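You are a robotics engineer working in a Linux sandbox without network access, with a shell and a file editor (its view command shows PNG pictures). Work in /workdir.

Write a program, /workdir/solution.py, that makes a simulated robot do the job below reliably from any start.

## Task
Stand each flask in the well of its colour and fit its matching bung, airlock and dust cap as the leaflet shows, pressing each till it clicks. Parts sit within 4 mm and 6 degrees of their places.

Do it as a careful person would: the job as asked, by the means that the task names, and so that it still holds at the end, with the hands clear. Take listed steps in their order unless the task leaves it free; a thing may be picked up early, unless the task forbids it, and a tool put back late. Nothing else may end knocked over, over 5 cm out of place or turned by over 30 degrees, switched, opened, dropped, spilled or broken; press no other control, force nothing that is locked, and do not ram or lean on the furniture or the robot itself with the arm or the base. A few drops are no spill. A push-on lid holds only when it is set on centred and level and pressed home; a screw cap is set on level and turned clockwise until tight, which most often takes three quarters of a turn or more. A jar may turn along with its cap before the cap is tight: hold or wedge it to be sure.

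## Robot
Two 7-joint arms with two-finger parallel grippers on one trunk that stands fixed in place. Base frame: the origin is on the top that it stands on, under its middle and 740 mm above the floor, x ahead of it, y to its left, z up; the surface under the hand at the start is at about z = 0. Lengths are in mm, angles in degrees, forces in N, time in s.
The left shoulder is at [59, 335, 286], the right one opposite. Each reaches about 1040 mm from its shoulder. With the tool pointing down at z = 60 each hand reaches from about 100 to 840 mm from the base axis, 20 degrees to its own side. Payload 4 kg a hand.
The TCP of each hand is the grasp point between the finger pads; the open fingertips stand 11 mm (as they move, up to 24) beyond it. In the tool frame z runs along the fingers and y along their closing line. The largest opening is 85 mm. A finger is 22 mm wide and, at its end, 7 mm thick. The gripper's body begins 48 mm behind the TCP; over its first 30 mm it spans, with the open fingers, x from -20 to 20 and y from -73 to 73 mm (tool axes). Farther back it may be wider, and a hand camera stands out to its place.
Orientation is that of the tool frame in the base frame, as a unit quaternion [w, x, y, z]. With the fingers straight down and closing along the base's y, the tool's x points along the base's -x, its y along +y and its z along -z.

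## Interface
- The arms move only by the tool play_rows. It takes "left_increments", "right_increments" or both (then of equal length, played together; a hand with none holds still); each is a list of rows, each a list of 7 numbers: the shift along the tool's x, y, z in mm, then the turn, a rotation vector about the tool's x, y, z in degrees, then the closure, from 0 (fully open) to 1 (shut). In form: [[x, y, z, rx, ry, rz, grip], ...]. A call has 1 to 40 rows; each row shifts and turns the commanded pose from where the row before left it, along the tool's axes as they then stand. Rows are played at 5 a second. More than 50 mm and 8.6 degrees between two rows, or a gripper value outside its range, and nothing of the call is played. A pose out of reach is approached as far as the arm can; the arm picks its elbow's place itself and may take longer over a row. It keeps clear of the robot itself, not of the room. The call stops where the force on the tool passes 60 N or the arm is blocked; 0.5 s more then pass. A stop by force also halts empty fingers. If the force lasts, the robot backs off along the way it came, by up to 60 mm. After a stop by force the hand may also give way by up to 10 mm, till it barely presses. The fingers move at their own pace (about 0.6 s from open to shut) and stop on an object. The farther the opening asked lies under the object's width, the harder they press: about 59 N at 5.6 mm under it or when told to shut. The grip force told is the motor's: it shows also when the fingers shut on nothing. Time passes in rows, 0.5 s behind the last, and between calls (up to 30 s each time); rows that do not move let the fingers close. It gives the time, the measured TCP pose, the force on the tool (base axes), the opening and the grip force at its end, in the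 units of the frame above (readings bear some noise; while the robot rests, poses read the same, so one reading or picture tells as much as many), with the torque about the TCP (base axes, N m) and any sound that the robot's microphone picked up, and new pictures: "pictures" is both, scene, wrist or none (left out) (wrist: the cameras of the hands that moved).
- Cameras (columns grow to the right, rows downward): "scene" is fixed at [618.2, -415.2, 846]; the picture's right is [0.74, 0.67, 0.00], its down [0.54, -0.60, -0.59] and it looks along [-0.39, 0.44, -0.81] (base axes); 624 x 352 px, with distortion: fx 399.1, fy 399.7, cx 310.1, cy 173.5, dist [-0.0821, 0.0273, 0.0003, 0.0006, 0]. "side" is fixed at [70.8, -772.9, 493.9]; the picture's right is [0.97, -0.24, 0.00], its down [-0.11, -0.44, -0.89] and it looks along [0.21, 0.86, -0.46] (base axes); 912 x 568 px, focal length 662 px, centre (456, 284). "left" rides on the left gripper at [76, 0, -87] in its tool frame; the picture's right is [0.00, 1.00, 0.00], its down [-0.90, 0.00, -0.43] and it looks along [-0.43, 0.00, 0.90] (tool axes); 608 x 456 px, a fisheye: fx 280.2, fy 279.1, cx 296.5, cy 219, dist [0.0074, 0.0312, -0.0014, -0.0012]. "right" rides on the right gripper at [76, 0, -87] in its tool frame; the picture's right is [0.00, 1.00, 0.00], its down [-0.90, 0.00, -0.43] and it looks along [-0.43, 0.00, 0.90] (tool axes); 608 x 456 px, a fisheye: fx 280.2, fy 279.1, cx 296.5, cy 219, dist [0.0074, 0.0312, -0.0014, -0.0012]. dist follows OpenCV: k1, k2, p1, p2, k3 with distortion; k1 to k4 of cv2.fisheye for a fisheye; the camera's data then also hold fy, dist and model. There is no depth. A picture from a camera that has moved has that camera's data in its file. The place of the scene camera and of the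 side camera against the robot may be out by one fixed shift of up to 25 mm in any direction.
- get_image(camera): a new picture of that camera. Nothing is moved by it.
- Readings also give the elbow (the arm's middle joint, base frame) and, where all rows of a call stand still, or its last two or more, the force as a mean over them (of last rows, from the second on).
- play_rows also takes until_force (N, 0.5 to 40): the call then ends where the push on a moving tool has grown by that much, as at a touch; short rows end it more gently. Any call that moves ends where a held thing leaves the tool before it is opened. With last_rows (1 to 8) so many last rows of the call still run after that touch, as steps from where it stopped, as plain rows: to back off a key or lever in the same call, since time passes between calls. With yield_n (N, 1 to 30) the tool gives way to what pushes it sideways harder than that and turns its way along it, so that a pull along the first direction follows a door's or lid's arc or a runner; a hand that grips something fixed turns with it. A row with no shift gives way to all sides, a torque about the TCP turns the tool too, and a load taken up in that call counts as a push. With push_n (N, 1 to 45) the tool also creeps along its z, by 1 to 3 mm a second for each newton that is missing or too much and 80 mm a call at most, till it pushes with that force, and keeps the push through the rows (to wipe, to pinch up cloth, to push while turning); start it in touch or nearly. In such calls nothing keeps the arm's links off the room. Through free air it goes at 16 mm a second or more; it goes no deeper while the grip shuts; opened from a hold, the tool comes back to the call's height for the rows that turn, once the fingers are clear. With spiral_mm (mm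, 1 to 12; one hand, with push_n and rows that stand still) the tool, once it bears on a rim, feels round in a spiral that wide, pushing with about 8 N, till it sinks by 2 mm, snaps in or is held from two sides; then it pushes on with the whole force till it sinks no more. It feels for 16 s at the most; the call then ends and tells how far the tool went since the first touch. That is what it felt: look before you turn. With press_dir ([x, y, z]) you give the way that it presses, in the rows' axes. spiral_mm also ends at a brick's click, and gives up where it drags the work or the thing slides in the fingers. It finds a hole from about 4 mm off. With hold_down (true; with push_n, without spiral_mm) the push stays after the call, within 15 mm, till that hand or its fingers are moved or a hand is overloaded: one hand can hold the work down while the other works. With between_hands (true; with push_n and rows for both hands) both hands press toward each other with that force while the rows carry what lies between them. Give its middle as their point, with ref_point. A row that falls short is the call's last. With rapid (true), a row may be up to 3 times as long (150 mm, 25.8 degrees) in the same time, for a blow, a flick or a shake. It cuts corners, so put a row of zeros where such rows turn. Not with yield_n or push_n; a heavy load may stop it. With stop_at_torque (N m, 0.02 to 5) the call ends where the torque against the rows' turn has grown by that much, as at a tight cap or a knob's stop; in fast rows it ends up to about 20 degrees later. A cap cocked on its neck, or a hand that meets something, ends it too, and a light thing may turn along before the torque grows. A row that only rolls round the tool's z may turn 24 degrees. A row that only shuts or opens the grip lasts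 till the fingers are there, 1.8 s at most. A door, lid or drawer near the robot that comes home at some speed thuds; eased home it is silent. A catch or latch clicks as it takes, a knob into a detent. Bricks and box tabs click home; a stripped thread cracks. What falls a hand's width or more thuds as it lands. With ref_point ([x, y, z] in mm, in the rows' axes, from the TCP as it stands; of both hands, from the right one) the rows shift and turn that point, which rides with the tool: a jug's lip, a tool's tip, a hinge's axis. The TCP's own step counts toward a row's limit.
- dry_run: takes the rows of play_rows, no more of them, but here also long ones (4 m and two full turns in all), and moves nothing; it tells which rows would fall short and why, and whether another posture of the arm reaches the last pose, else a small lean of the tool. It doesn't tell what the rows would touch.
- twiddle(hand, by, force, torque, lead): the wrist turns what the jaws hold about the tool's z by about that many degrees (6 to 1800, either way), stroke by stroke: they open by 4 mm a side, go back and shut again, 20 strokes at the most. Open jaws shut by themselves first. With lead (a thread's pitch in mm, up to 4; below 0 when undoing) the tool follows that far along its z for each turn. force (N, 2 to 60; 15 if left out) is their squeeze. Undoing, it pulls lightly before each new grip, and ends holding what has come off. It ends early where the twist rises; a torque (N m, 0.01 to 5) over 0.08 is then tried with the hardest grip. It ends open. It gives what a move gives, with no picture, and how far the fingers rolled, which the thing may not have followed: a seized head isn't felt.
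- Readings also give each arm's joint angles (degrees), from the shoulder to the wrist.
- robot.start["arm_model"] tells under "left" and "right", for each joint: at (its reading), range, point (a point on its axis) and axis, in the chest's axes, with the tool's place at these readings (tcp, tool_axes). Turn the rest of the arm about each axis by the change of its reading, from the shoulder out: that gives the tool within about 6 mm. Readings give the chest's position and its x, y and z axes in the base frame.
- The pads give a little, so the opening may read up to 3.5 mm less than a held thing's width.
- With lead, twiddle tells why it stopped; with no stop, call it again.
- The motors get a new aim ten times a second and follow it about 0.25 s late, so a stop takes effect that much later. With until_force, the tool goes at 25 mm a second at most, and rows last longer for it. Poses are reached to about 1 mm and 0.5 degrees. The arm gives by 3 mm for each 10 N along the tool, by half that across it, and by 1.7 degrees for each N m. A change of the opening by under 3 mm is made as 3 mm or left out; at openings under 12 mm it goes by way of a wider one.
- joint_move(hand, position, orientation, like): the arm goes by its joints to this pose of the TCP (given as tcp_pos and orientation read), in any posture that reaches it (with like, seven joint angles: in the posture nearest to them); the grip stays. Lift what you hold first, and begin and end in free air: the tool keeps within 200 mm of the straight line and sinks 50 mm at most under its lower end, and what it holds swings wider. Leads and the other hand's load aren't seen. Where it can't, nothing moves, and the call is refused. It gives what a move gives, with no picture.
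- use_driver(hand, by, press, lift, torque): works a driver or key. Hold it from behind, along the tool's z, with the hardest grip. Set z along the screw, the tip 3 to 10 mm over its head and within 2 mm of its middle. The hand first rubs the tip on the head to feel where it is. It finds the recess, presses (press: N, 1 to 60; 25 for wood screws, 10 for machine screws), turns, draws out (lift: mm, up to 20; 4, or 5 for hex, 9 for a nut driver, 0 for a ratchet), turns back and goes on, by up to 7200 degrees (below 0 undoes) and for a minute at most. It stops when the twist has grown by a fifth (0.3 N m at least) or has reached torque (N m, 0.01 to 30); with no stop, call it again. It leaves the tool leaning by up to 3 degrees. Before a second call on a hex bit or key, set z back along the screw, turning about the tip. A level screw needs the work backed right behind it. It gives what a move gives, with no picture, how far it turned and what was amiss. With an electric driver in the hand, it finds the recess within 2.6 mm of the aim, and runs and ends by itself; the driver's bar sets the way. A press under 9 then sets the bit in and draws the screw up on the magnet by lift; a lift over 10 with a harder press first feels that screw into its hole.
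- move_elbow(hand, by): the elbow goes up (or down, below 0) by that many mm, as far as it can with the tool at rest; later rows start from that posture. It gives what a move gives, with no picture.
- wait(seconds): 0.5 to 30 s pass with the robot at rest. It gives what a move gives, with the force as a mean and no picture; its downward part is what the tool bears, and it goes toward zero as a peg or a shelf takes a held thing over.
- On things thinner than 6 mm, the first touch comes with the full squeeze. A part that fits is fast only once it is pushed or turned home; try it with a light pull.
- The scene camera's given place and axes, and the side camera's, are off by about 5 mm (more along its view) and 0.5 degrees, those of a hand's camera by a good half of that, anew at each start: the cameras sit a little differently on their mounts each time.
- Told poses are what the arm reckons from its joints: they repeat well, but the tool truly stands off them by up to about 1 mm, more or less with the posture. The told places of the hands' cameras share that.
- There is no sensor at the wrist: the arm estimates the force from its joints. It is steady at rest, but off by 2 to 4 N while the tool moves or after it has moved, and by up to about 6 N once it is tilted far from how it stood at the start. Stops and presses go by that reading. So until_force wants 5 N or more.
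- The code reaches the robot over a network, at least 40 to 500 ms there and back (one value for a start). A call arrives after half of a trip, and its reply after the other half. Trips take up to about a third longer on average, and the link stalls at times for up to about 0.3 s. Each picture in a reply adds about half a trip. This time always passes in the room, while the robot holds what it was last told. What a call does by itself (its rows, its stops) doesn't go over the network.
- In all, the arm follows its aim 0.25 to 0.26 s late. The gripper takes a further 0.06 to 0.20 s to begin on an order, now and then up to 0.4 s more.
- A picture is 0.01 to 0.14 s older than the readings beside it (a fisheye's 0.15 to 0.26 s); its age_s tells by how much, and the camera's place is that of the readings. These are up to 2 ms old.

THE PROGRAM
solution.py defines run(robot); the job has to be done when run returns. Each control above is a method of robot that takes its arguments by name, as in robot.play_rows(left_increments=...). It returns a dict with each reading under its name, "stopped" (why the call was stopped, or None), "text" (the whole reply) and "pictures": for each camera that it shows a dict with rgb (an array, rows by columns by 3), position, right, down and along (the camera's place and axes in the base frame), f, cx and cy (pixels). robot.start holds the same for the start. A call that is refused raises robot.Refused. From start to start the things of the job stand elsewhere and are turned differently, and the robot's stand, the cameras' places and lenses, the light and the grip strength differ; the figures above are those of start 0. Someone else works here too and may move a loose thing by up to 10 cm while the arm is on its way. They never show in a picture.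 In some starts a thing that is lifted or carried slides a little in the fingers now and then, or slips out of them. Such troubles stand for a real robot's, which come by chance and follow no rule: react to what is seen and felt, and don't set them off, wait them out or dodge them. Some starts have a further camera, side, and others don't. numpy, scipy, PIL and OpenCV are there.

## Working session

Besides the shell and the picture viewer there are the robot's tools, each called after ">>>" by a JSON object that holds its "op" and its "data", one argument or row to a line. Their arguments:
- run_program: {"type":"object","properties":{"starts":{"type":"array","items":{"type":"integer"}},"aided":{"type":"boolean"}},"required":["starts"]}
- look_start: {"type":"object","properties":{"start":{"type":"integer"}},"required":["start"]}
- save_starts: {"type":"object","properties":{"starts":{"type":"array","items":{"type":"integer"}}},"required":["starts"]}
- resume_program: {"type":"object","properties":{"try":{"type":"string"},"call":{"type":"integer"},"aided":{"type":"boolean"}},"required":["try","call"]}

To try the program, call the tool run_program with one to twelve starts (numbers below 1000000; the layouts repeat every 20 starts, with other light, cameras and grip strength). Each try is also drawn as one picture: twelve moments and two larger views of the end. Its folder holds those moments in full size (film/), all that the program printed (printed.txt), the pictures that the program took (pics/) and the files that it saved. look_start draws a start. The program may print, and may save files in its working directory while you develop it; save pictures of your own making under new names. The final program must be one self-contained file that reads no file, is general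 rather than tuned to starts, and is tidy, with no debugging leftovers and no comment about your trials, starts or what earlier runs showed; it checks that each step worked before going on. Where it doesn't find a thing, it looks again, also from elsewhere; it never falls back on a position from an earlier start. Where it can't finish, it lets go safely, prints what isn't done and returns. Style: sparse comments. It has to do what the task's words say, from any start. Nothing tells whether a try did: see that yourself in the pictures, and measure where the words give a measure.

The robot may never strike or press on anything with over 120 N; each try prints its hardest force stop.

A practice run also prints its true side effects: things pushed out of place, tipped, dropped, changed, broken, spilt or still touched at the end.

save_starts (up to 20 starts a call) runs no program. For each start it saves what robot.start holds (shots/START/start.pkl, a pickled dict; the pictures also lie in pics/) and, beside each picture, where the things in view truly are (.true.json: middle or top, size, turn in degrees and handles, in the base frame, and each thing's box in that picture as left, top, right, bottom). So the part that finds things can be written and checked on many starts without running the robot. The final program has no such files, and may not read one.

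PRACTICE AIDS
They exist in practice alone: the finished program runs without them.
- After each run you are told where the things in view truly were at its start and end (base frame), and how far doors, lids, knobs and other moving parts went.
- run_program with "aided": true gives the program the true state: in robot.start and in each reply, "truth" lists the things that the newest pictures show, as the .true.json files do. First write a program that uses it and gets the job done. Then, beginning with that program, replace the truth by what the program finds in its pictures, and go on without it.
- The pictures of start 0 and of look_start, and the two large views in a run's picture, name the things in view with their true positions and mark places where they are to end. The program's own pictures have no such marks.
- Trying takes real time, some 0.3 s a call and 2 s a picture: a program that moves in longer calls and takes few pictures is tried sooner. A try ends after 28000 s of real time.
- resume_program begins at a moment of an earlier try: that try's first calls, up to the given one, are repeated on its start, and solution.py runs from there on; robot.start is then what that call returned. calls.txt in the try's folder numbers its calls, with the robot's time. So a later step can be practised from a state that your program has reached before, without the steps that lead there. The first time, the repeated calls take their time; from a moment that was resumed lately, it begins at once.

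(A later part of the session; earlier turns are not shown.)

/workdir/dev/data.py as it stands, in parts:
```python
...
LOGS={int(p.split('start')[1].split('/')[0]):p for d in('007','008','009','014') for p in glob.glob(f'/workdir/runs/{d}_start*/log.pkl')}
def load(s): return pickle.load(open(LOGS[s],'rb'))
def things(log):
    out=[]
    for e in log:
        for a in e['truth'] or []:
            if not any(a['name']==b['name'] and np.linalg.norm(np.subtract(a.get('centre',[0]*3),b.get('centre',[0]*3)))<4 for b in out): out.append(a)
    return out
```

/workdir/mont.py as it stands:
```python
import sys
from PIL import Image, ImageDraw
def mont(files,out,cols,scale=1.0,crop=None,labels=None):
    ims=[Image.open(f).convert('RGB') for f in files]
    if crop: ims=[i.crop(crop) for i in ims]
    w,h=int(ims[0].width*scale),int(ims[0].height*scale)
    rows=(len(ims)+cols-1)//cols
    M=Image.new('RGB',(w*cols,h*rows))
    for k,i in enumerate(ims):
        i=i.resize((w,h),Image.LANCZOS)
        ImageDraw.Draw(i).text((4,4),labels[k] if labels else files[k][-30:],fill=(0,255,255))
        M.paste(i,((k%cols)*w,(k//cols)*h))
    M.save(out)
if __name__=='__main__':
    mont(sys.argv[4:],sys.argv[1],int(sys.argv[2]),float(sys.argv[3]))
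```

```bash
cd /workdir && cat dev/data.py dev/evalp.py dev/over.py dev/showlog.py dev/e5.py dev/x2.py dev/e7.py dev/e8.py truth.py; cat dev/t.py
```

```text
import pickle,glob,json,sys,numpy as np
sys.path.insert(0,'/workdir')
LOGS={int(p.split('start')[1].split('/')[0]):p for d in('007','008','009','014') for p in glob.glob(f'/workdir/runs/{d}_start*/log.pkl')}
def load(s): return pickle.load(open(LOGS[s],'rb'))
def things(log):
    out=[]
    for e in log:
        for a in e['truth'] or []:
            if not any(a['name']==b['name'] and np.linalg.norm(np.subtract(a.get('centre',[0]*3),b.get('centre',[0]*3)))<4 for b in out): out.append(a)
    return out
import sys,glob,time; sys.path.insert(0,'dev')
from data import *
DEBUG='-v' in sys.argv
exec(''.join(open(f).read() for f in sorted(glob.glob('src/[1234]*.py'))))
ST=pickle.load(open('shots/0/start.pkl','rb')); ARMS={n:Arm(ST['arm_model'][n],np.array(ST['chest position'])) for n in('left','right')}
def views_of(L):
    C={'left':Camera(),'right':Camera()}; V=[]
    for e in L:
        o='left' if e['cam']=='right' else 'right'
        V.append(View(C[e['cam']],e['pic'],ARMS['left'].column+ARMS['right'].column+ARMS[o].solids(np.array(e['r'][o+'_joint angles']),85)))
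    return C,V
def compare(p,T):
    c=p.at(p.kind.length/2); t=min([a for a in T if a['name'].endswith(p.kind.name)],key=lambda a:norm(c-a['centre']))
    return c-t['centre'],angle_between(p.axis,UP),t
if __name__=='__main__':
    for s in [int(a) for a in sys.argv[1:] if a.isdigit()] or sorted(LOGS):
        L=load(s); T=things(L); C,V=views_of(L); S=Scene(); t0=time.time(); ok=S.find_fixtures(V); t1=time.time()
        g=lambda n:[a for a in T if a['name'].endswith(n)][0]
        def d(sp,n,off=0): a=g(n); return np.round([*(sp.point([0,off,0])[:2]-a['centre'][:2]),(sp.yaw-a['yaw']+180)%360-180],1)
        print(s,ok,np.round(S.scores,2),end=' ')
        if not ok: print(); continue
        print('board',d(S.board,'board'),'stand',d(S.stand,'stand'),'leaf',d(S.leaflet,'leaflet',96.5),len(S.errors)//2,np.round(S.errors.std()*.4,2),end=' ')
        if DEBUG: print([np.round(c.mount,2) for c in C.values()],S.wells)
        S.find_parts(V); print('n',len(S.parts),'t %.0f %.0f'%(t1-t0,time.time()-t1))
        E=[]
        for p in S.parts.values():
            e,tilt,t=compare(p,T); E.append([*e,tilt-t['tilt']])
            if DEBUG or norm(e)>1.8 or abs(tilt-t['tilt'])>4: print('    ',str(p).ljust(16),np.round(e,1),'tilt %.1f'%tilt,t['tilt'],'match %.2f'%S.rays(V,p,14).match(p)[0])
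        S.cloth_=None; pickle.dump(dict(board=vars(S.board),stand=vars(S.stand),leaflet=vars(S.leaflet),wells=S.wells,cloth=[vars(c) for c in S.cloth],parts=[(p.kind.name,p.colour,p.centre,p.axis) for p in S.parts.values()],mounts={n:(c.mount,c.gain) for n,c in C.items()}),open(f'/tmp/scene{s}.pkl','wb'))
import numpy as np,cv2
def overlay(G,view,part,extra=(),size=230,rad=None,edges=True):
    rad=rad or part.kind.extent*1.7; pts,axes=G['screen'](view,part.centre,rad,2*rad/(size-1)); pts=pts[:size,:size]
    u,v=view.project(pts); im=cv2.remap(view.picture['rgb'],np.float32(u),np.float32(v),cv2.INTER_CUBIC); flat=pts.reshape(-1,3)
    for p,c in [(part,(255,255,255))]+[(e,(0,255,255)) for e in extra]:
        m=G['miss'](p.kind,p.centre,p.axis,flat,G['unit'](flat-view.origin)).reshape(size,size)
        on=(np.abs(m)<rad/size)&((np.add.outer(np.arange(size),np.arange(size))//4)%2==0); im[on]=c
        if p.kind.name=='flask':
            q=p.at(122)-view.origin; d=G['unit'](part.centre-view.origin); q=view.origin+q*G['norm'](part.centre-view.origin)/(q@d); ij=((q-part.centre)@axes.T+rad)*(size-1)/2/rad; cv2.circle(im,(int(ij[1]),int(ij[0])),3,(255,0,255),-1)
    if edges:
        for r in G['outline'](view,part,2,[]):
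            ij=((r[:3]-part.centre)@axes.T+rad)*(size-1)/2/rad; i,j=int(round(ij[0])),int(round(ij[1]))
            if 0<=i<size and 0<=j<size and r[6]>.2: im[i,j]=(0,0,255)
    return im
import sys,pickle,numpy as np
from PIL import Image,ImageDraw
def sheet(ims,out,cols,scale=1.0,labels=None):
    ims=[Image.fromarray(np.asarray(i)) for i in ims]
    w,h=int(max(i.width for i in ims)*scale),int(max(i.height for i in ims)*scale)
    M=Image.new('RGB',(w*cols,h*((len(ims)+cols-1)//cols)))
    for k,i in enumerate(ims):
        i=i.resize((int(i.width*scale),int(i.height*scale)),Image.LANCZOS)
        if labels: ImageDraw.Draw(i).text((4,4),str(labels[k]),fill=(0,255,255))
        M.paste(i,((k%cols)*w,(k//cols)*h))
    M.save(out)
if __name__=='__main__':
    L=pickle.load(open(sys.argv[1],'rb')); idx=[int(x) for x in sys.argv[2].split(',')]
    sheet([L[i]['pic']['rgb'] for i in idx],'/workdir/a.png',int(sys.argv[3]),1,[f"{i} {L[i]['tag']}" for i in idx])
import pickle,time
SURVEY=[(400,280,260,0),(300,330,250,90),(200,250,250,180),(330,40,230,270),(330,40,230,150),(330,40,230,30)]
def run(robot):
    link=Link(robot); H=[Hand(link,n) for n in ('left','right')]; log=[]
    room=MAST+[Box([600,0,135],[150,400,135])]; room=MAST+[Wedge([560,0,135],[450,110,140],turn(2,-90)),Box([300,0,70],[300,600,70])]
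    def solids(h):
        o=H[1-H.index(h)]; return room+o.arm.column+o.arm.solids(o.posture,o.opening)
    H[0].travel(H[0].parked(),solids(H[0]))
    for h in H[::-1]:
        s=h.arm.side
        for x,y,z,yaw in SURVEY:
            q=h.best_posture([x,s*y+30,z],tool_down(s*yaw),solids(h)); t=time.time()
            if q is None: print('none',h.name,x,y,yaw); continue
            h.travel(q,solids(h)); r=robot.get_image(camera=h.name)
            log.append(dict(tag='',cam=h.name,pic=r['pictures'][h.name],truth=r.get('truth'),r={k:v for k,v in link.reply.items() if k not in('pictures','truth')}))
            if 0: print(h.name,np.round(q),link.reply['time_s'],round(time.time()-t,1))
        if h is H[1]: h.travel(h.parked(),solids(h))
    pickle.dump(log,open('log.pkl','wb'))
import pickle,time
class X2(Link):
    def __init__(s,robot):
        super().__init__(robot)
        if 'arm_model' not in s.start: s.start={**s.start,'arm_model':MODEL0}
        s.H={n:Hand(s,n) for n in('left','right')}; s.log=[]
        s.room=MAST+[Wedge([617,62,135],[215,100,135],turn(2,-85)),Box([900,0,500],[130,2000,2000]),Box([0,800,500],[2000,130,2000]),Box([367,50,90],[45,135,90])]
    def solids(s,h):
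        o=s.H['left' if h.name=='right' else 'right']; return s.room+o.arm.column+o.arm.solids(o.posture,o.opening)
    def to(s,h,p,R):
        q=h.best_posture(p,R,s.solids(h)); print('posture',q); h.travel(q,s.solids(h)); h.shift(p-h.position,R)
    def rep(s,h,tag):
        print(tag,h.position,'F',h.force,'w',h.opening,s.reply.get('heard'),(s.reply['stopped'] or '')[:50],s.reply['time_s'])
    def tr(s,name,near):
        t=[a for a in s.robot.get_image(camera='side')['truth'] if name in a['name']]
        a=min(t,key=lambda a:np.linalg.norm(np.array(a['centre'])-near)); print('   truth',a['name'],a['centre'],a['tilt'],a['foot_top_z']); return np.array(a['centre'])
    def snap(s,c,tag=''):
        r=s.robot.get_image(camera=c)
        s.log.append(dict(tag=tag,cam=c,pic=r['pictures'][c],truth=r.get('truth'),r={k:v for k,v in s.reply.items() if k not in('pictures','truth')}))
        pickle.dump(s.log,open('log.pkl','wb'))
def run(robot):
    b=X2(robot); h=b.H['left']
    room=MAST+[Wedge([560,0,135],[450,110,140],turn(2,-90)),Box([300,0,70],[300,600,70])]
    o=b.H['right']; S=room+o.arm.column+o.arm.solids(o.posture,o.opening)
    path=h.arm.route(h.posture,h.parked(),S,h.balls()); print(h.posture,path,[h.hops(h.posture,p) for p in path])
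    def jm(q,like=True):
        p,R=h.arm.forward(q)[:2]
        try:
            b.call('joint_move',hand=h.name,position=p.tolist(),orientation=np.roll(Rotation.from_matrix(R).as_quat(),1).tolist(),**({'like':q.tolist()} if like else {}))
            print('ok',np.round(q),np.round(h.posture-q,1),b.reply['time_s'],b.reply['stopped']); return True
        except Setback as e: print('refused',np.round(q),np.round(p),e); return False
    q0=h.posture; q1=h.parked()
    for f in (1,.75,.5,.25):
        if jm(q0+(q1-q0)*f): break
    for f in np.arange(f+.125,1.01,.125): jm(q0+(q1-q0)*f)
    jm(q0); jm(q1)
def run(robot):
    b=X2(robot); h=b.H['right']; h.grip(55); print(h.posture,h.position)
    b.to(h,np.array([257,39,250]),tool_down(-90))
    h.shift([0,0,-170]); b.snap('right','pre');h.shift(np.array([257,39,9+24.5])-h.position,step=10); b.rep(h,'at'); h.grip(0); b.rep(h,'cap'); h.shift([0,0,230]); b.snap('right','held cap'); b.snap('side','held cap')
    h.shift(np.array([367,50,250])-h.position); b.snap('right','over')
    c=b.tr('cap',[367,50,230]); g=b.tr('airlock',[367,50,180])
    if norm(c-h.position)>40: return
    P=h.position+(g-c)+[0,0,37+4]
    for off in [(6,0),(5,0),(4,0),(3,0),(2,0),(0,-4),(0,-3),(0,-2),(0,3),(-3,0),(1,0)]:
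        h.shift(P+[*off,0]-h.position); h.shift([0,0,-24],step=3,until_force=6); b.rep(h,f'off {off} depth {P[2]-h.position[2]:.1f}'); b.tr('cap',[367,50,230])
        if off!=(1,0): h.shift([0,0,P[2]-h.position[2]])
    for i in range(20):
        h.shift([0,0,-1.5]); b.rep(h,'press')
        if b.reply.get('heard') or h.force[2]>50: break
    b.tr('cap',[367,50,230]); b.tr('airlock',[367,50,200])
    while h.force[2]>3: h.shift([0,0,h.force[2]*.4]); b.rep(h,'relax')
    h.grip(55); h.shift([0,0,40]); b.snap('right','placed'); b.snap('side'); b.tr('cap',[367,50,230])
import json,glob
def truth(s):
    out=[]
    for c in ['scene','right','left','side']:
        try: t=json.load(open(f'/workdir/shots/{s}/pics/000_{c}.true.json'))['things']
        except FileNotFoundError: continue
        for a in t:
            if not any(a['name']==b['name'] and a.get('centre')==b.get('centre') for b in out): out.append(a)
    return out
if __name__=='__main__':
    import os,pickle
    for s in range(20):
        st=pickle.load(open(f'shots/{s}/start.pkl','rb'))
        print('== start',s,list(st['pictures']), st['left_tcp_pos'],st['right_tcp_pos'],st['chest position'], st['pictures']['scene']['position'], st['pictures']['scene']['rgb'].shape,st['pictures']['left']['rgb'].shape, st['pictures']['left']['f'])
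        for a in sorted(truth(s),key=lambda a:a['name']):
            print('  ',a['name'][:14].ljust(14),*[int(x) for x in a.get('centre',[])],'|',*([int(x) for x in a.get('size',[])] if a['name'].split()[-1] not in ('flask','bung','airlock','cap','leaflet','stand') else []),int(a.get('yaw',999)),a.get('tilt'),{k:v for k,v in a.items() if k not in ('name','centre','size','yaw','tilt','box','foot_top_z')} or '')
import sys; sys.path.insert(0,'dev')
from evalp import *
import evalp
D=[]; rng=np.random.default_rng(1)
for s in (20,22,24,25,28,31,36,39):
    L=load(s); T=things(L); C,V=views_of(L); S=Scene(); S.find_fixtures(V)
    for t in T:
        kind=[k for k in KINDS if t['name'].endswith(k.name)]
        if kind and t['tilt']==0:
            kind=kind[0]; c=np.array(t['centre']); c[2]=t['foot_top_z'][0]+kind.middle
            col=COLOURS[agreement(V,c+grid(*[(-8,8)]*3),*COLOURS).mean(1).argmax()]
            p=Part(kind,col,c,UP); D.append((p,replace(p,centre=c+rng.normal(size=3)*[2,2,0]),V,S.supports()+MAST))
for par in ((.06,.25,.5,2),(.12,.25,.5,2),(.03,.25,.5,3),(.06,.6,1,2),(.06,.1,.3,2)):
    evalp.G0,evalp.BASE,evalp.FBASE,evalp.POW=par; R={}; t0=time.time()
    for p,g,V,sol in D:
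        q,c1=fine_fit(replace(g,axis=heading(40,8)),V,20,30,solids=sol); p2,c2=fine_fit(g,V,(10,10,0),0,solids=sol)
        R.setdefault((p.kind.name,p.colour),[]).append([norm((p2.centre-p.centre)[:2]),norm((q.centre-p.centre)[:2]),q.centre[2]-p.centre[2],angle_between(q.axis,UP),c1,c2])
    print(par,time.time()-t0,len(D))
    for k in sorted(R):
        if k[0]!='airlock': print('   ',k[0][:4],k[1][0],'xy,xyfree,dz,tilt,c',np.round(np.mean(R[k],0),2),'max',np.round(np.max(R[k],0)[[0,3]],1))
```

View /workdir/start0/pics/000_scene.png

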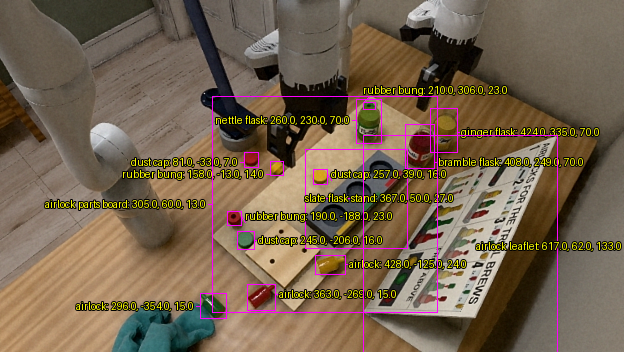

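```bash
cd /workdir && cat src/{10,20,50}*.py dev/e5.py > solution.py && python3 -c "import ast;ast.parse(open('solution.py').read())" && ls runs
```

```text
002_start0
003_start0
004_start0
005_start0
006_start0
007_start21
007_start22
008_start20
008_start23
008_start24
008_start25
008_start26
008_start27
008_start28
008_start29
008_start30
009_start31
009_start32
009_start33
009_start34
009_start35
009_start36
009_start37
009_start38
009_start39
010_start0
011_start27
012_start0
013_start0
```

>>> {"op": "run_program", "data": {
  "starts": [23,27],
  "aided": true
}}

```text
start 23: the program crashed; ended at 10 s after 4 calls; force stops 0; side effects: wall hall is still touched; picture: runs/014_start23/film.png
truly, at the start (base frame, mm): slate flask stand middle [340.0, 10.0, 27.0], turned -90.0 degrees; ginger flask middle [289.0, 315.0, 70.0], turned 134.0 degrees; nettle flask middle [86.0, 248.0, 27.0], turned 87.0 degrees; bramble flask middle [390.0, 199.0, 70.0], turned -112.0 degrees; rubber bung middle [232.0, -58.0, 23.0], turned -76.0 degrees; airlock middle [475.0, -165.0, 15.0], turned -21.0 degrees; dust cap middle [144.0, -102.0, 7.0], turned -127.0 degrees; rubber bung middle [177.0, 1.0, 23.0], turned -170.0 degrees; airlock middle [412.0, -220.0, 24.0], turned -8.0 degrees; dust cap middle [214.0, -274.0, 16.0], turned -117.0 degrees; rubber bung middle [256.0, 156.0, 23.0], turned -71.0 degrees; airlock middle [400.0, -294.0, 24.0], turned 84.0 degrees; dust cap middle [56.0, -193.0, 7.0], turned -179.0 degrees; airlock leaflet middle [635.0, 28.0, 133.0], turned -86.0 degrees; teal t-shirt middle [308.0, -539.0, 35.0], its own corners (two of the hem, then the upper outer ends) [[333.0, -599.0, 1.0], [286.0, -548.0, 1.0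], [319.0, -433.0, 1.0], [348.0, -515.0, 1.0]], the middle of its top edge [330.0, -523.0, 77.0], 17% lying open; airlock parts board middle [305.0, 10.0, 13.0], turned -90.0 degrees
truly, at the end (base frame, mm): slate flask stand middle [340.0, 10.0, 27.0], turned -90.0 degrees; ginger flask middle [289.0, 315.0, 70.0], turned 134.0 degrees; nettle flask middle [86.0, 248.0, 27.0], turned 87.0 degrees; bramble flask middle [390.0, 199.0, 70.0], turned -112.0 degrees; rubber bung middle [232.0, -58.0, 23.0], turned -76.0 degrees; airlock middle [475.0, -165.0, 15.0], turned -21.0 degrees; dust cap middle [144.0, -102.0, 7.0], turned -127.0 degrees; rubber bung middle [177.0, 1.0, 23.0], turned -170.0 degrees; airlock middle [412.0, -220.0, 24.0], turned -8.0 degrees; dust cap middle [214.0, -274.0, 16.0], turned -117.0 degrees; rubber bung middle [256.0, 156.0, 23.0], turned -71.0 degrees; airlock middle [400.0, -294.0, 24.0], turned 84.0 degrees; dust cap middle [56.0, -193.0, 7.0], turned -179.0 degrees
Traceback (most recent call last):
  File "solution.py", line 444, in run
    h.travel(q,solids(h)); r=robot.get_image(camera=h.name)
    ~~~~~~~~^^^^^^^^^^^^^
  File "solution.py", line 403, in travel
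    self.hop(via)
    ~~~~~~~~^^^^^
  File "solution.py", line 395, in hop
    self.hop((start + posture) / 2)
    ~~~~~~~~^^^^^^^^^^^^^^^^^^^^^^^
  File "solution.py", line 396, in hop
    self.hop(posture)
    ~~~~~~~~^^^^^^^^^
  File "solution.py", line 390, in hop
    raise Setback(f"the {self.name} arm was held up")
<run_path>.Setback: the right arm was held up

start 27: the program ran to its end; ended at 90 s after 29 calls; force stops 0; side effects: none; picture: runs/014_start27/film.png
truly, at the start (base frame, mm): slate flask stand middle [393.0, 31.0, 27.0], turned 86.0 degrees; ginger flask middle [268.0, 313.0, 70.0], turned -74.0 degrees; nettle flask middle [196.0, 215.0, 70.0], turned -35.0 degrees; bramble flask middle [411.0, 227.0, 70.0], turned -80.0 degrees; rubber bung middle [198.0, -36.0, 23.0], turned -171.0 degrees; airlock middle [404.0, -151.0, 24.0], turned -30.0 degrees; dust cap middle [194.0, -188.0, 16.0], turned -174.0 degrees; rubber bung middle [207.0, 63.0, 23.0], turned -50.0 degrees; airlock middle [382.0, -414.0, 15.0], turned -100.0 degrees; dust cap middle [165.0, -256.0, 13.0], turned 13.0 degrees; rubber bung middle [306.0, 179.0, 23.0], turned 89.0 degrees; airlock middle [277.0, 49.0, 24.0], turned -142.0 degrees; dust cap middle [113.0, -115.0, 7.0], turned -81.0 degrees; airlock leaflet middle [610.0, 76.0, 133.0], turned -96.0 degrees; airlock parts board middle [312.0, 14.0, 13.0], turned -92.0 degrees; teal t-shirt middle [308.0, -539.0, 35.0], its own corners (two of the hem, then the upper outer ends) [[333.0, -599.0, 1.0], [286.0, -548.0, 1.0], [319.0, -433.0, 1.0], [348.0, -515.0, 1.0]], the middle of its top edge [330.0, -523.0, 77.0], 17% lying open
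truly, at the end (base frame, mm): slate flask stand middle [393.0, 31.0, 27.0], turned 86.0 degrees; ginger flask middle [268.0, 313.0, 70.0], turned -74.0 degrees; nettle flask middle [196.0, 215.0, 70.0], turned -35.0 degrees; bramble flask middle [411.0, 227.0, 70.0], turned -80.0 degrees; rubber bung middle [198.0, -36.0, 23.0], turned -171.0 degrees; airlock middle [404.0, -151.0, 24.0], turned -30.0 degrees; dust cap middle [194.0, -188.0, 16.0], turned -174.0 degrees; rubber bung middle [207.0, 63.0, 23.0], turned -50.0 degrees; airlock middle [382.0, -414.0, 15.0], turned -100.0 degrees; dust cap middle [165.0, -256.0, 13.0], turned 13.0 degrees; rubber bung middle [306.0, 179.0, 23.0], turned 89.0 degrees; airlock middle [277.0, 49.0, 24.0], turned -142.0 degrees; dust cap middle [113.0, -115.0, 7.0], turned -81.0 degrees; airlock parts board middle [312.0, 14.0, 13.0], turned -92.0 degrees; airlock leaflet middle [610.0, 76.0, 133.0], turned -96.0 degrees
```

```bash
cd /workdir && cat runs/014_start23/calls.txt | cut -c1-600; ls runs/014_start23 runs/014_start23/film; python3 mont.py a.png 2 1 shots/3/pics/000_*.png; cat runs/008_start23/calls.txt | cut -c1-400
```

```text
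1 3.4 s joint_move
2 4.7 s joint_move
3 7.6 s joint_move
4 10.5 s joint_move
runs/014_start23:
calls.txt
film
film.png
pics
printed.txt
solution.py

runs/014_start23/film:
00_0s.png
01_0s.png
02_0s.png
03_8s.png
04_8s.png
05_8s.png
06_8s.png
07_8s.png
08_8s.png
09_10s.png
10_10s.png
11_10s.png
1 3.4 s joint_move
2 4.7 s joint_move
3 7.6 s joint_move
4 10.5 s joint_move
```

View /workdir/runs/014_start23/film.png

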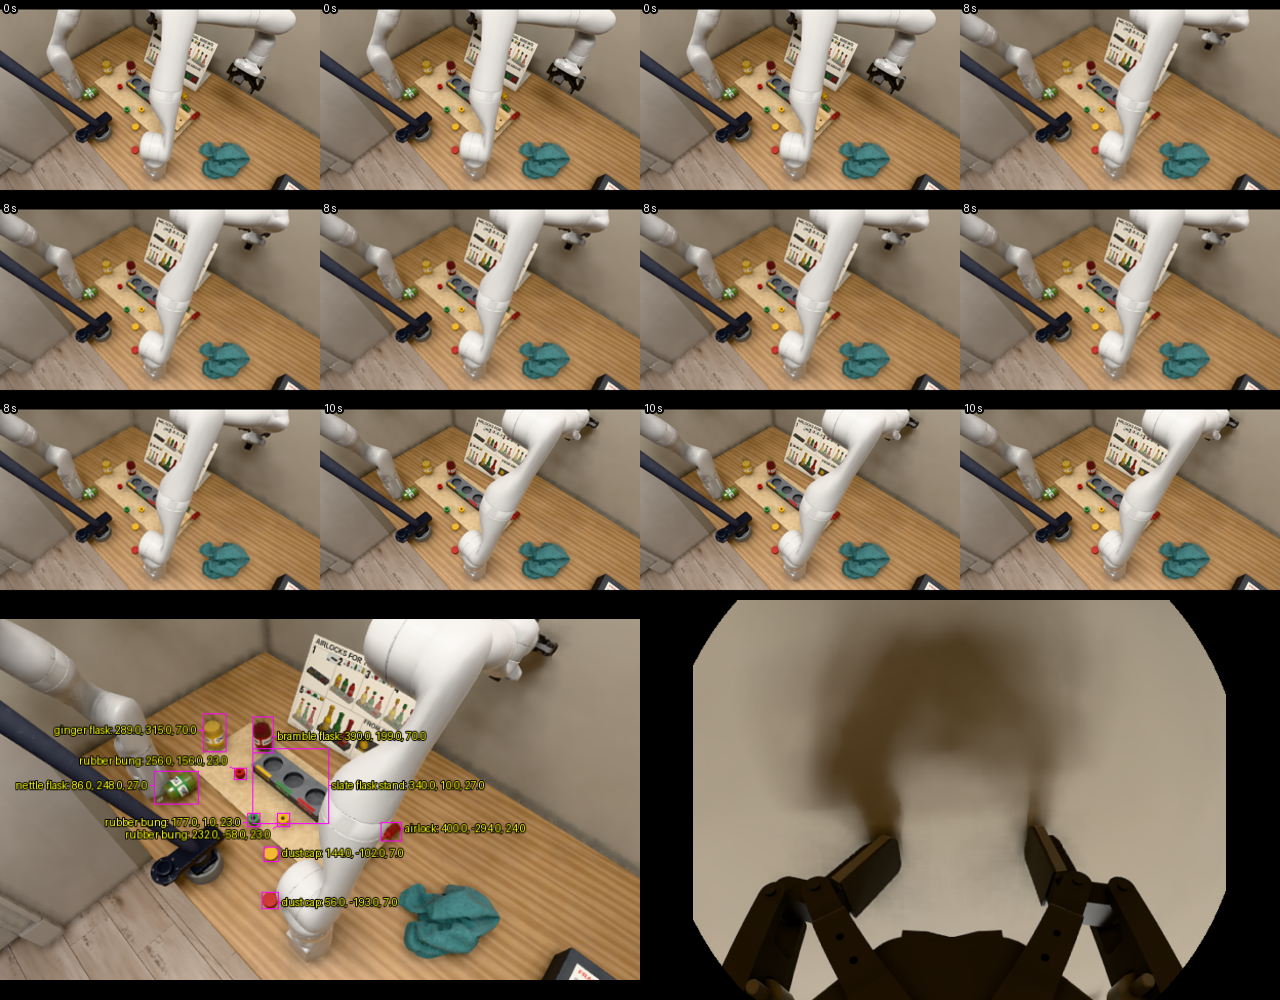

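```bash
cd /workdir && sed -i 's/^    room=MAST+\[Box(\[600.*$/    room=Scene().solids()/' dev/e5.py && sed -i 's/^import pickle,time/import pickle,time\nDEBUG=0/' dev/e5.py && cat src/[1-5]*.py dev/e5.py > solution.py && python3 - <<'E'
import pickle
for s in range(20):
    st=pickle.load(open(f'shots/{s}/start.pkl','rb'))
    print(s,st['left_joint angles'],st['right_joint angles'],st['right_tcp_pos'],st['left_tcp_pos'])
E
```

```text
0 [-10.4, 16.8, -42.6, 93.0, 11.7, 74.7, 146.0] [15.6, 8.7, -23.5, 87.7, 3.5, 84.4, 140.7] [357.8, -116.9, 361.7] [422.1, 182.3, 299.0]
1 [5.1, 17.3, -29.6, 79.8, 8.5, 85.1, 145.7] [-28.1, 32.9, -67.2, 85.1, 30.4, 82.1, 140.0] [488.1, -238.9, 292.7] [437.0, 143.3, 353.0]
2 [23.9, 11.9, -18.0, 87.4, 3.6, 81.4, 137.9] [-37.3, 33.8, -81.3, 80.4, 33.5, 93.2, 139.8] [471.7, -271.1, 349.9] [365.6, 87.2, 341.7]
3 [27.0, 24.6, -13.3, 65.1, 5.4, 90.9, 140.9] [36.0, 30.6, 65.9, 86.0, -28.0, 81.6, -149.0] [511.4, -363.3, 286.5] [456.7, 52.2, 365.2]
4 [-34.2, 31.3, -72.8, 83.1, 29.8, 87.1, 142.4] [16.4, 22.7, -23.9, 75.4, 9.1, 83.8, 140.3] [451.8, -86.6, 332.2] [476.5, 261.4, 326.5]
5 [12.3, 24.9, -28.4, 85.4, 12.1, 72.8, 137.9] [-45.0, 39.7, -87.4, 93.8, 39.8, 85.5, 134.5] [454.6, -297.8, 283.3] [450.4, 91.9, 267.2]
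6 [9.4, 20.5, -28.9, 79.3, 9.8, 82.7, 142.0] [-30.3, 28.6, -66.2, 80.6, 26.0, 87.1, 145.5] [481.0, -253.7, 336.2] [445.3, 114.9, 332.9]
7 [-4.6, 19.0, -42.7, 82.2, 12.8, 83.7, 142.1] [-36.5, 28.9, -73.5, 79.9, 27.6, 91.0, 145.7] [469.5, -274.2, 356.7] [434.8, 150.1, 343.0]
8 [16.9, 11.1, -25.3, 86.3, 4.8, 83.7, 137.7] [30.9, 27.7, 65.0, 80.1, -24.9, 87.4, -147.5] [505.9, -398.6, 330.0] [363.3, 97.8, 355.7]
9 [-18.6, 32.3, -57.7, 81.8, 27.1, 80.6, 140.7] [6.1, 21.9, -34.3, 81.1, 12.3, 80.7, 139.5] [445.6, -113.9, 318.8] [502.4, 205.8, 286.8]
10 [10.7, 23.5, -29.9, 83.0, 11.8, 76.7, 138.7] [-39.1, 29.1, -75.9, 81.0, 28.1, 91.1, 145.8] [464.6, -281.4, 356.1] [449.2, 99.3, 291.9]
11 [-14.7, 10.7, -38.3, 96.8, 6.8, 74.9, 155.2] [11.2, 24.8, -29.9, 84.9, 12.6, 73.7, 137.6] [450.0, -94.3, 272.9] [402.8, 221.4, 309.6]
12 [4.5, 17.7, -30.6, 81.0, 8.9, 83.7, 145.1] [-51.6, 38.0, -92.2, 93.3, 38.0, 88.7, 137.8] [438.1, -322.1, 308.9] [437.6, 141.5, 345.1]
13 [10.5, 20.3, -27.2, 79.6, 9.2, 82.3, 142.6] [-36.3, 32.6, -74.0, 87.5, 31.4, 83.5, 141.1] [472.5, -268.2, 302.3] [445.6, 114.8, 331.4]
14 [35.6, 31.9, -11.8, 52.8, 6.1, 95.8, 135.0] [108.7, -32.3, 62.8, 100.2, 28.5, 95.2, 132.8] [347.2, -302.2, 366.5] [459.0, -20.8, 366.5]
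15 [11.1, 7.6, -27.2, 88.4, 3.5, 84.9, 141.7] [-16.8, 15.8, -49.1, 90.8, 12.1, 78.8, 146.6] [417.4, -192.7, 323.8] [354.5, 126.1, 366.1]
16 [7.4, 23.1, -33.6, 83.0, 12.8, 77.8, 138.5] [119.1, -44.3, 78.8, 104.1, 43.3, 87.5, 133.0] [421.1, -344.4, 273.0] [447.2, 106.4, 299.3]
17 [1.1, 21.8, -35.8, 92.3, 13.4, 70.2, 140.6] [-32.4, 33.9, -74.2, 83.7, 32.5, 86.5, 139.0] [481.9, -251.0, 313.4] [437.7, 140.3, 263.3]
18 [11.0, 24.1, -30.0, 83.7, 12.2, 75.3, 138.1] [-34.1, 27.8, -66.5, 85.8, 25.5, 82.9, 147.0] [472.2, -269.0, 316.1] [449.6, 95.3, 283.9]
19 [-0.4, 16.0, 39.3, 88.9, -10.2, 78.8, -139.4] [41.0, 16.9, -3.1, 81.7, 0.9, 81.3, 135.9] [374.9, -32.7, 332.3] [418.1, 533.1, 317.1]
```

>>> {"op": "run_program", "data": {
  "starts": [23],
  "aided": true
}}

```text
start 23: the program ran to its end; ended at 110 s after 39 calls; force stops 0; side effects: none; picture: runs/015_start23/film.png
truly, at the start (base frame, mm): slate flask stand middle [340.0, 10.0, 27.0], turned -90.0 degrees; ginger flask middle [289.0, 315.0, 70.0], turned 134.0 degrees; nettle flask middle [86.0, 248.0, 27.0], turned 87.0 degrees; bramble flask middle [390.0, 199.0, 70.0], turned -112.0 degrees; rubber bung middle [232.0, -58.0, 23.0], turned -76.0 degrees; airlock middle [475.0, -165.0, 15.0], turned -21.0 degrees; dust cap middle [144.0, -102.0, 7.0], turned -127.0 degrees; rubber bung middle [177.0, 1.0, 23.0], turned -170.0 degrees; airlock middle [412.0, -220.0, 24.0], turned -8.0 degrees; dust cap middle [214.0, -274.0, 16.0], turned -117.0 degrees; rubber bung middle [256.0, 156.0, 23.0], turned -71.0 degrees; airlock middle [400.0, -294.0, 24.0], turned 84.0 degrees; dust cap middle [56.0, -193.0, 7.0], turned -179.0 degrees; airlock leaflet middle [635.0, 28.0, 133.0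], turned -86.0 degrees; teal t-shirt middle [308.0, -539.0, 35.0], its own corners (two of the hem, then the upper outer ends) [[333.0, -599.0, 1.0], [286.0, -548.0, 1.0], [319.0, -433.0, 1.0], [348.0, -515.0, 1.0]], the middle of its top edge [330.0, -523.0, 77.0], 17% lying open; airlock parts board middle [305.0, 10.0, 13.0], turned -90.0 degrees
truly, at the end (base frame, mm): slate flask stand middle [340.0, 10.0, 27.0], turned -90.0 degrees; ginger flask middle [289.0, 315.0, 70.0], turned 134.0 degrees; nettle flask middle [86.0, 248.0, 27.0], turned 87.0 degrees; bramble flask middle [390.0, 199.0, 70.0], turned -112.0 degrees; rubber bung middle [232.0, -58.0, 23.0], turned -76.0 degrees; airlock middle [475.0, -165.0, 15.0], turned -21.0 degrees; dust cap middle [144.0, -102.0, 7.0], turned -127.0 degrees; rubber bung middle [177.0, 1.0, 23.0], turned -170.0 degrees; airlock middle [412.0, -220.0, 24.0], turned -8.0 degrees; dust cap middle [214.0, -274.0, 16.0], turned -117.0 degrees; rubber bung middle [256.0, 156.0, 23.0], turned -71.0 degrees; airlock middle [400.0, -294.0, 24.0], turned 84.0 degrees; dust cap middle [56.0, -193.0, 7.0], turned -179.0 degrees; airlock parts board middle [305.0, 10.0, 13.0], turned -90.0 degrees; airlock leaflet middle [635.0, 28.0, 133.0], turned -86.0 degrees
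```

```bash
cd /workdir && sed -i "s/'014')/'014','015')/" dev/data.py && python3 - <<'E'
import sys; sys.path.insert(0,'dev')
from data import *
for s in sorted(LOGS):
    for t in things(load(s)):
        k=t['name'].split()[-1]
        if k in('flask','bung','airlock','cap') and (t['tilt'] not in (0,) and not(k=='airlock' and t['tilt']==90) or k=='airlock' and t['tilt']==0): print(s,t['name'],t['centre'],t['size'],t['yaw'],t['tilt'],t['foot_top_z'])
E
```

```text
20 rubber bung [158.0, -13.0, 14.0] [31.0, 31.0, 27.0] 66.0 63 [-12.0, 40.0]
21 bramble flask [498.0, 212.0, 58.0] [58.0, 58.0, 122.0] 80.0 51 [-7.0, 123.0]
21 airlock [437.0, -188.0, 24.0] [30.0, 30.0, 60.0] -61.0 89 [6.0, 42.0]
21 airlock [330.0, -255.0, 40.0] [30.0, 30.0, 60.0] -90.0 0 [10.0, 70.0]
22 dust cap [169.0, -285.0, 14.0] [37.0, 37.0, 14.0] 146.0 23 [-3.0, 30.0]
23 nettle flask [86.0, 248.0, 27.0] [58.0, 58.0, 122.0] 87.0 92 [-12.0, 67.0]
24 airlock [244.0, -146.0, 40.0] [30.0, 30.0, 60.0] -92.0 0 [10.0, 70.0]
25 bramble flask [510.0, 156.0, 53.0] [58.0, 58.0, 122.0] 93.0 60 [-7.0, 113.0]
25 airlock [243.0, -303.0, 24.0] [30.0, 30.0, 60.0] -43.0 89 [6.0, 42.0]
25 rubber bung [161.0, 146.0, 14.0] [31.0, 31.0, 27.0] 19.0 63 [-9.0, 37.0]
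25 airlock [209.0, -311.0, 21.0] [30.0, 30.0, 60.0] -17.0 104 [-4.0, 47.0]
26 airlock [418.0, -295.0, 24.0] [30.0, 30.0, 60.0] 95.0 91 [6.0, 42.0]
26 rubber bung [158.0, 59.0, 14.0] [31.0, 31.0, 27.0] 31.0 63 [-9.0, 37.0]
27 dust cap [165.0, -256.0, 13.0] [37.0, 37.0, 14.0] 13.0 21 [-1.0, 28.0]
28 rubber bung [149.0, 15.0, 15.0] [31.0, 31.0, 27.0] -87.0 90 [-4.0, 34.0]
28 dust cap [257.0, -304.0, 15.0] [37.0, 37.0, 14.0] -158.0 27 [-3.0, 32.0]
29 ginger flask [411.0, 457.0, 27.0] [58.0, 58.0, 122.0] 176.0 92 [-12.0, 67.0]
29 rubber bung [165.0, 176.0, 16.0] [31.0, 31.0, 27.0] 86.0 90 [-4.0, 36.0]
30 ginger flask [254.0, 399.0, 27.0] [58.0, 58.0, 122.0] -6.0 92 [-12.0, 67.0]
30 airlock [429.0, -133.0, 24.0] [30.0, 30.0, 60.0] 65.0 89 [6.0, 42.0]
31 airlock [437.0, 230.0, 24.0] [30.0, 30.0, 60.0] 0.0 111 [-1.0, 49.0]
31 dust cap [285.0, -205.0, 15.0] [37.0, 37.0, 14.0] -1.0 26 [0.0, 29.0]
32 dust cap [165.0, -239.0, 13.0] [37.0, 37.0, 14.0] 70.0 20 [-2.0, 28.0]
32 rubber bung [208.0, 333.0, 14.0] [31.0, 31.0, 27.0] -157.0 63 [-12.0, 40.0]
33 nettle flask [93.0, 144.0, 27.0] [58.0, 58.0, 122.0] -94.0 92 [-12.0, 67.0]
33 airlock [430.0, -77.0, 24.0] [30.0, 30.0, 60.0] 117.0 89 [6.0, 42.0]
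33 dust cap [169.0, -172.0, 14.0] [37.0, 37.0, 14.0] 19.0 25 [-2.0, 30.0]
33 airlock [423.0, -282.0, 24.0] [30.0, 30.0, 60.0] -110.0 91 [6.0, 42.0]
34 ginger flask [264.0, 368.0, 27.0] [58.0, 58.0, 122.0] 8.0 92 [-12.0, 67.0]
34 nettle flask [45.0, 136.0, 27.0] [58.0, 58.0, 122.0] 86.0 92 [-12.0, 67.0]
34 airlock [376.0, -320.0, 24.0] [30.0, 30.0, 60.0] -23.0 91 [6.0, 42.0]
35 bramble flask [523.0, 207.0, 27.0] [58.0, 58.0, 122.0] 97.0 92 [-12.0, 67.0]
36 airlock [245.0, -308.0, 24.0] [30.0, 30.0, 60.0] -112.0 89 [5.0, 42.0]
36 dust cap [372.0, -304.0, 15.0] [37.0, 37.0, 14.0] 159.0 26 [-3.0, 32.0]
36 airlock [447.0, -270.0, 24.0] [30.0, 30.0, 60.0] -11.0 91 [6.0, 42.0]
37 dust cap [179.0, -227.0, 13.0] [37.0, 37.0, 14.0] 107.0 21 [-2.0, 28.0]
37 rubber bung [398.0, 349.0, 15.0] [31.0, 31.0, 27.0] -2.0 90 [-4.0, 34.0]
38 ginger flask [397.0, 400.0, 28.0] [58.0, 58.0, 122.0] -5.0 90 [-6.0, 63.0]
38 nettle flask [108.0, 78.0, 27.0] [58.0, 58.0, 122.0] -78.0 92 [-12.0, 67.0]
38 airlock [434.0, -8.0, 24.0] [30.0, 30.0, 60.0] 115.0 89 [6.0, 42.0]
38 dust cap [440.0, -249.0, 14.0] [37.0, 37.0, 14.0] 34.0 26 [-3.0, 32.0]
39 airlock [354.0, -36.0, 37.0] [30.0, 30.0, 60.0] -170.0 30 [1.0, 72.0]
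```

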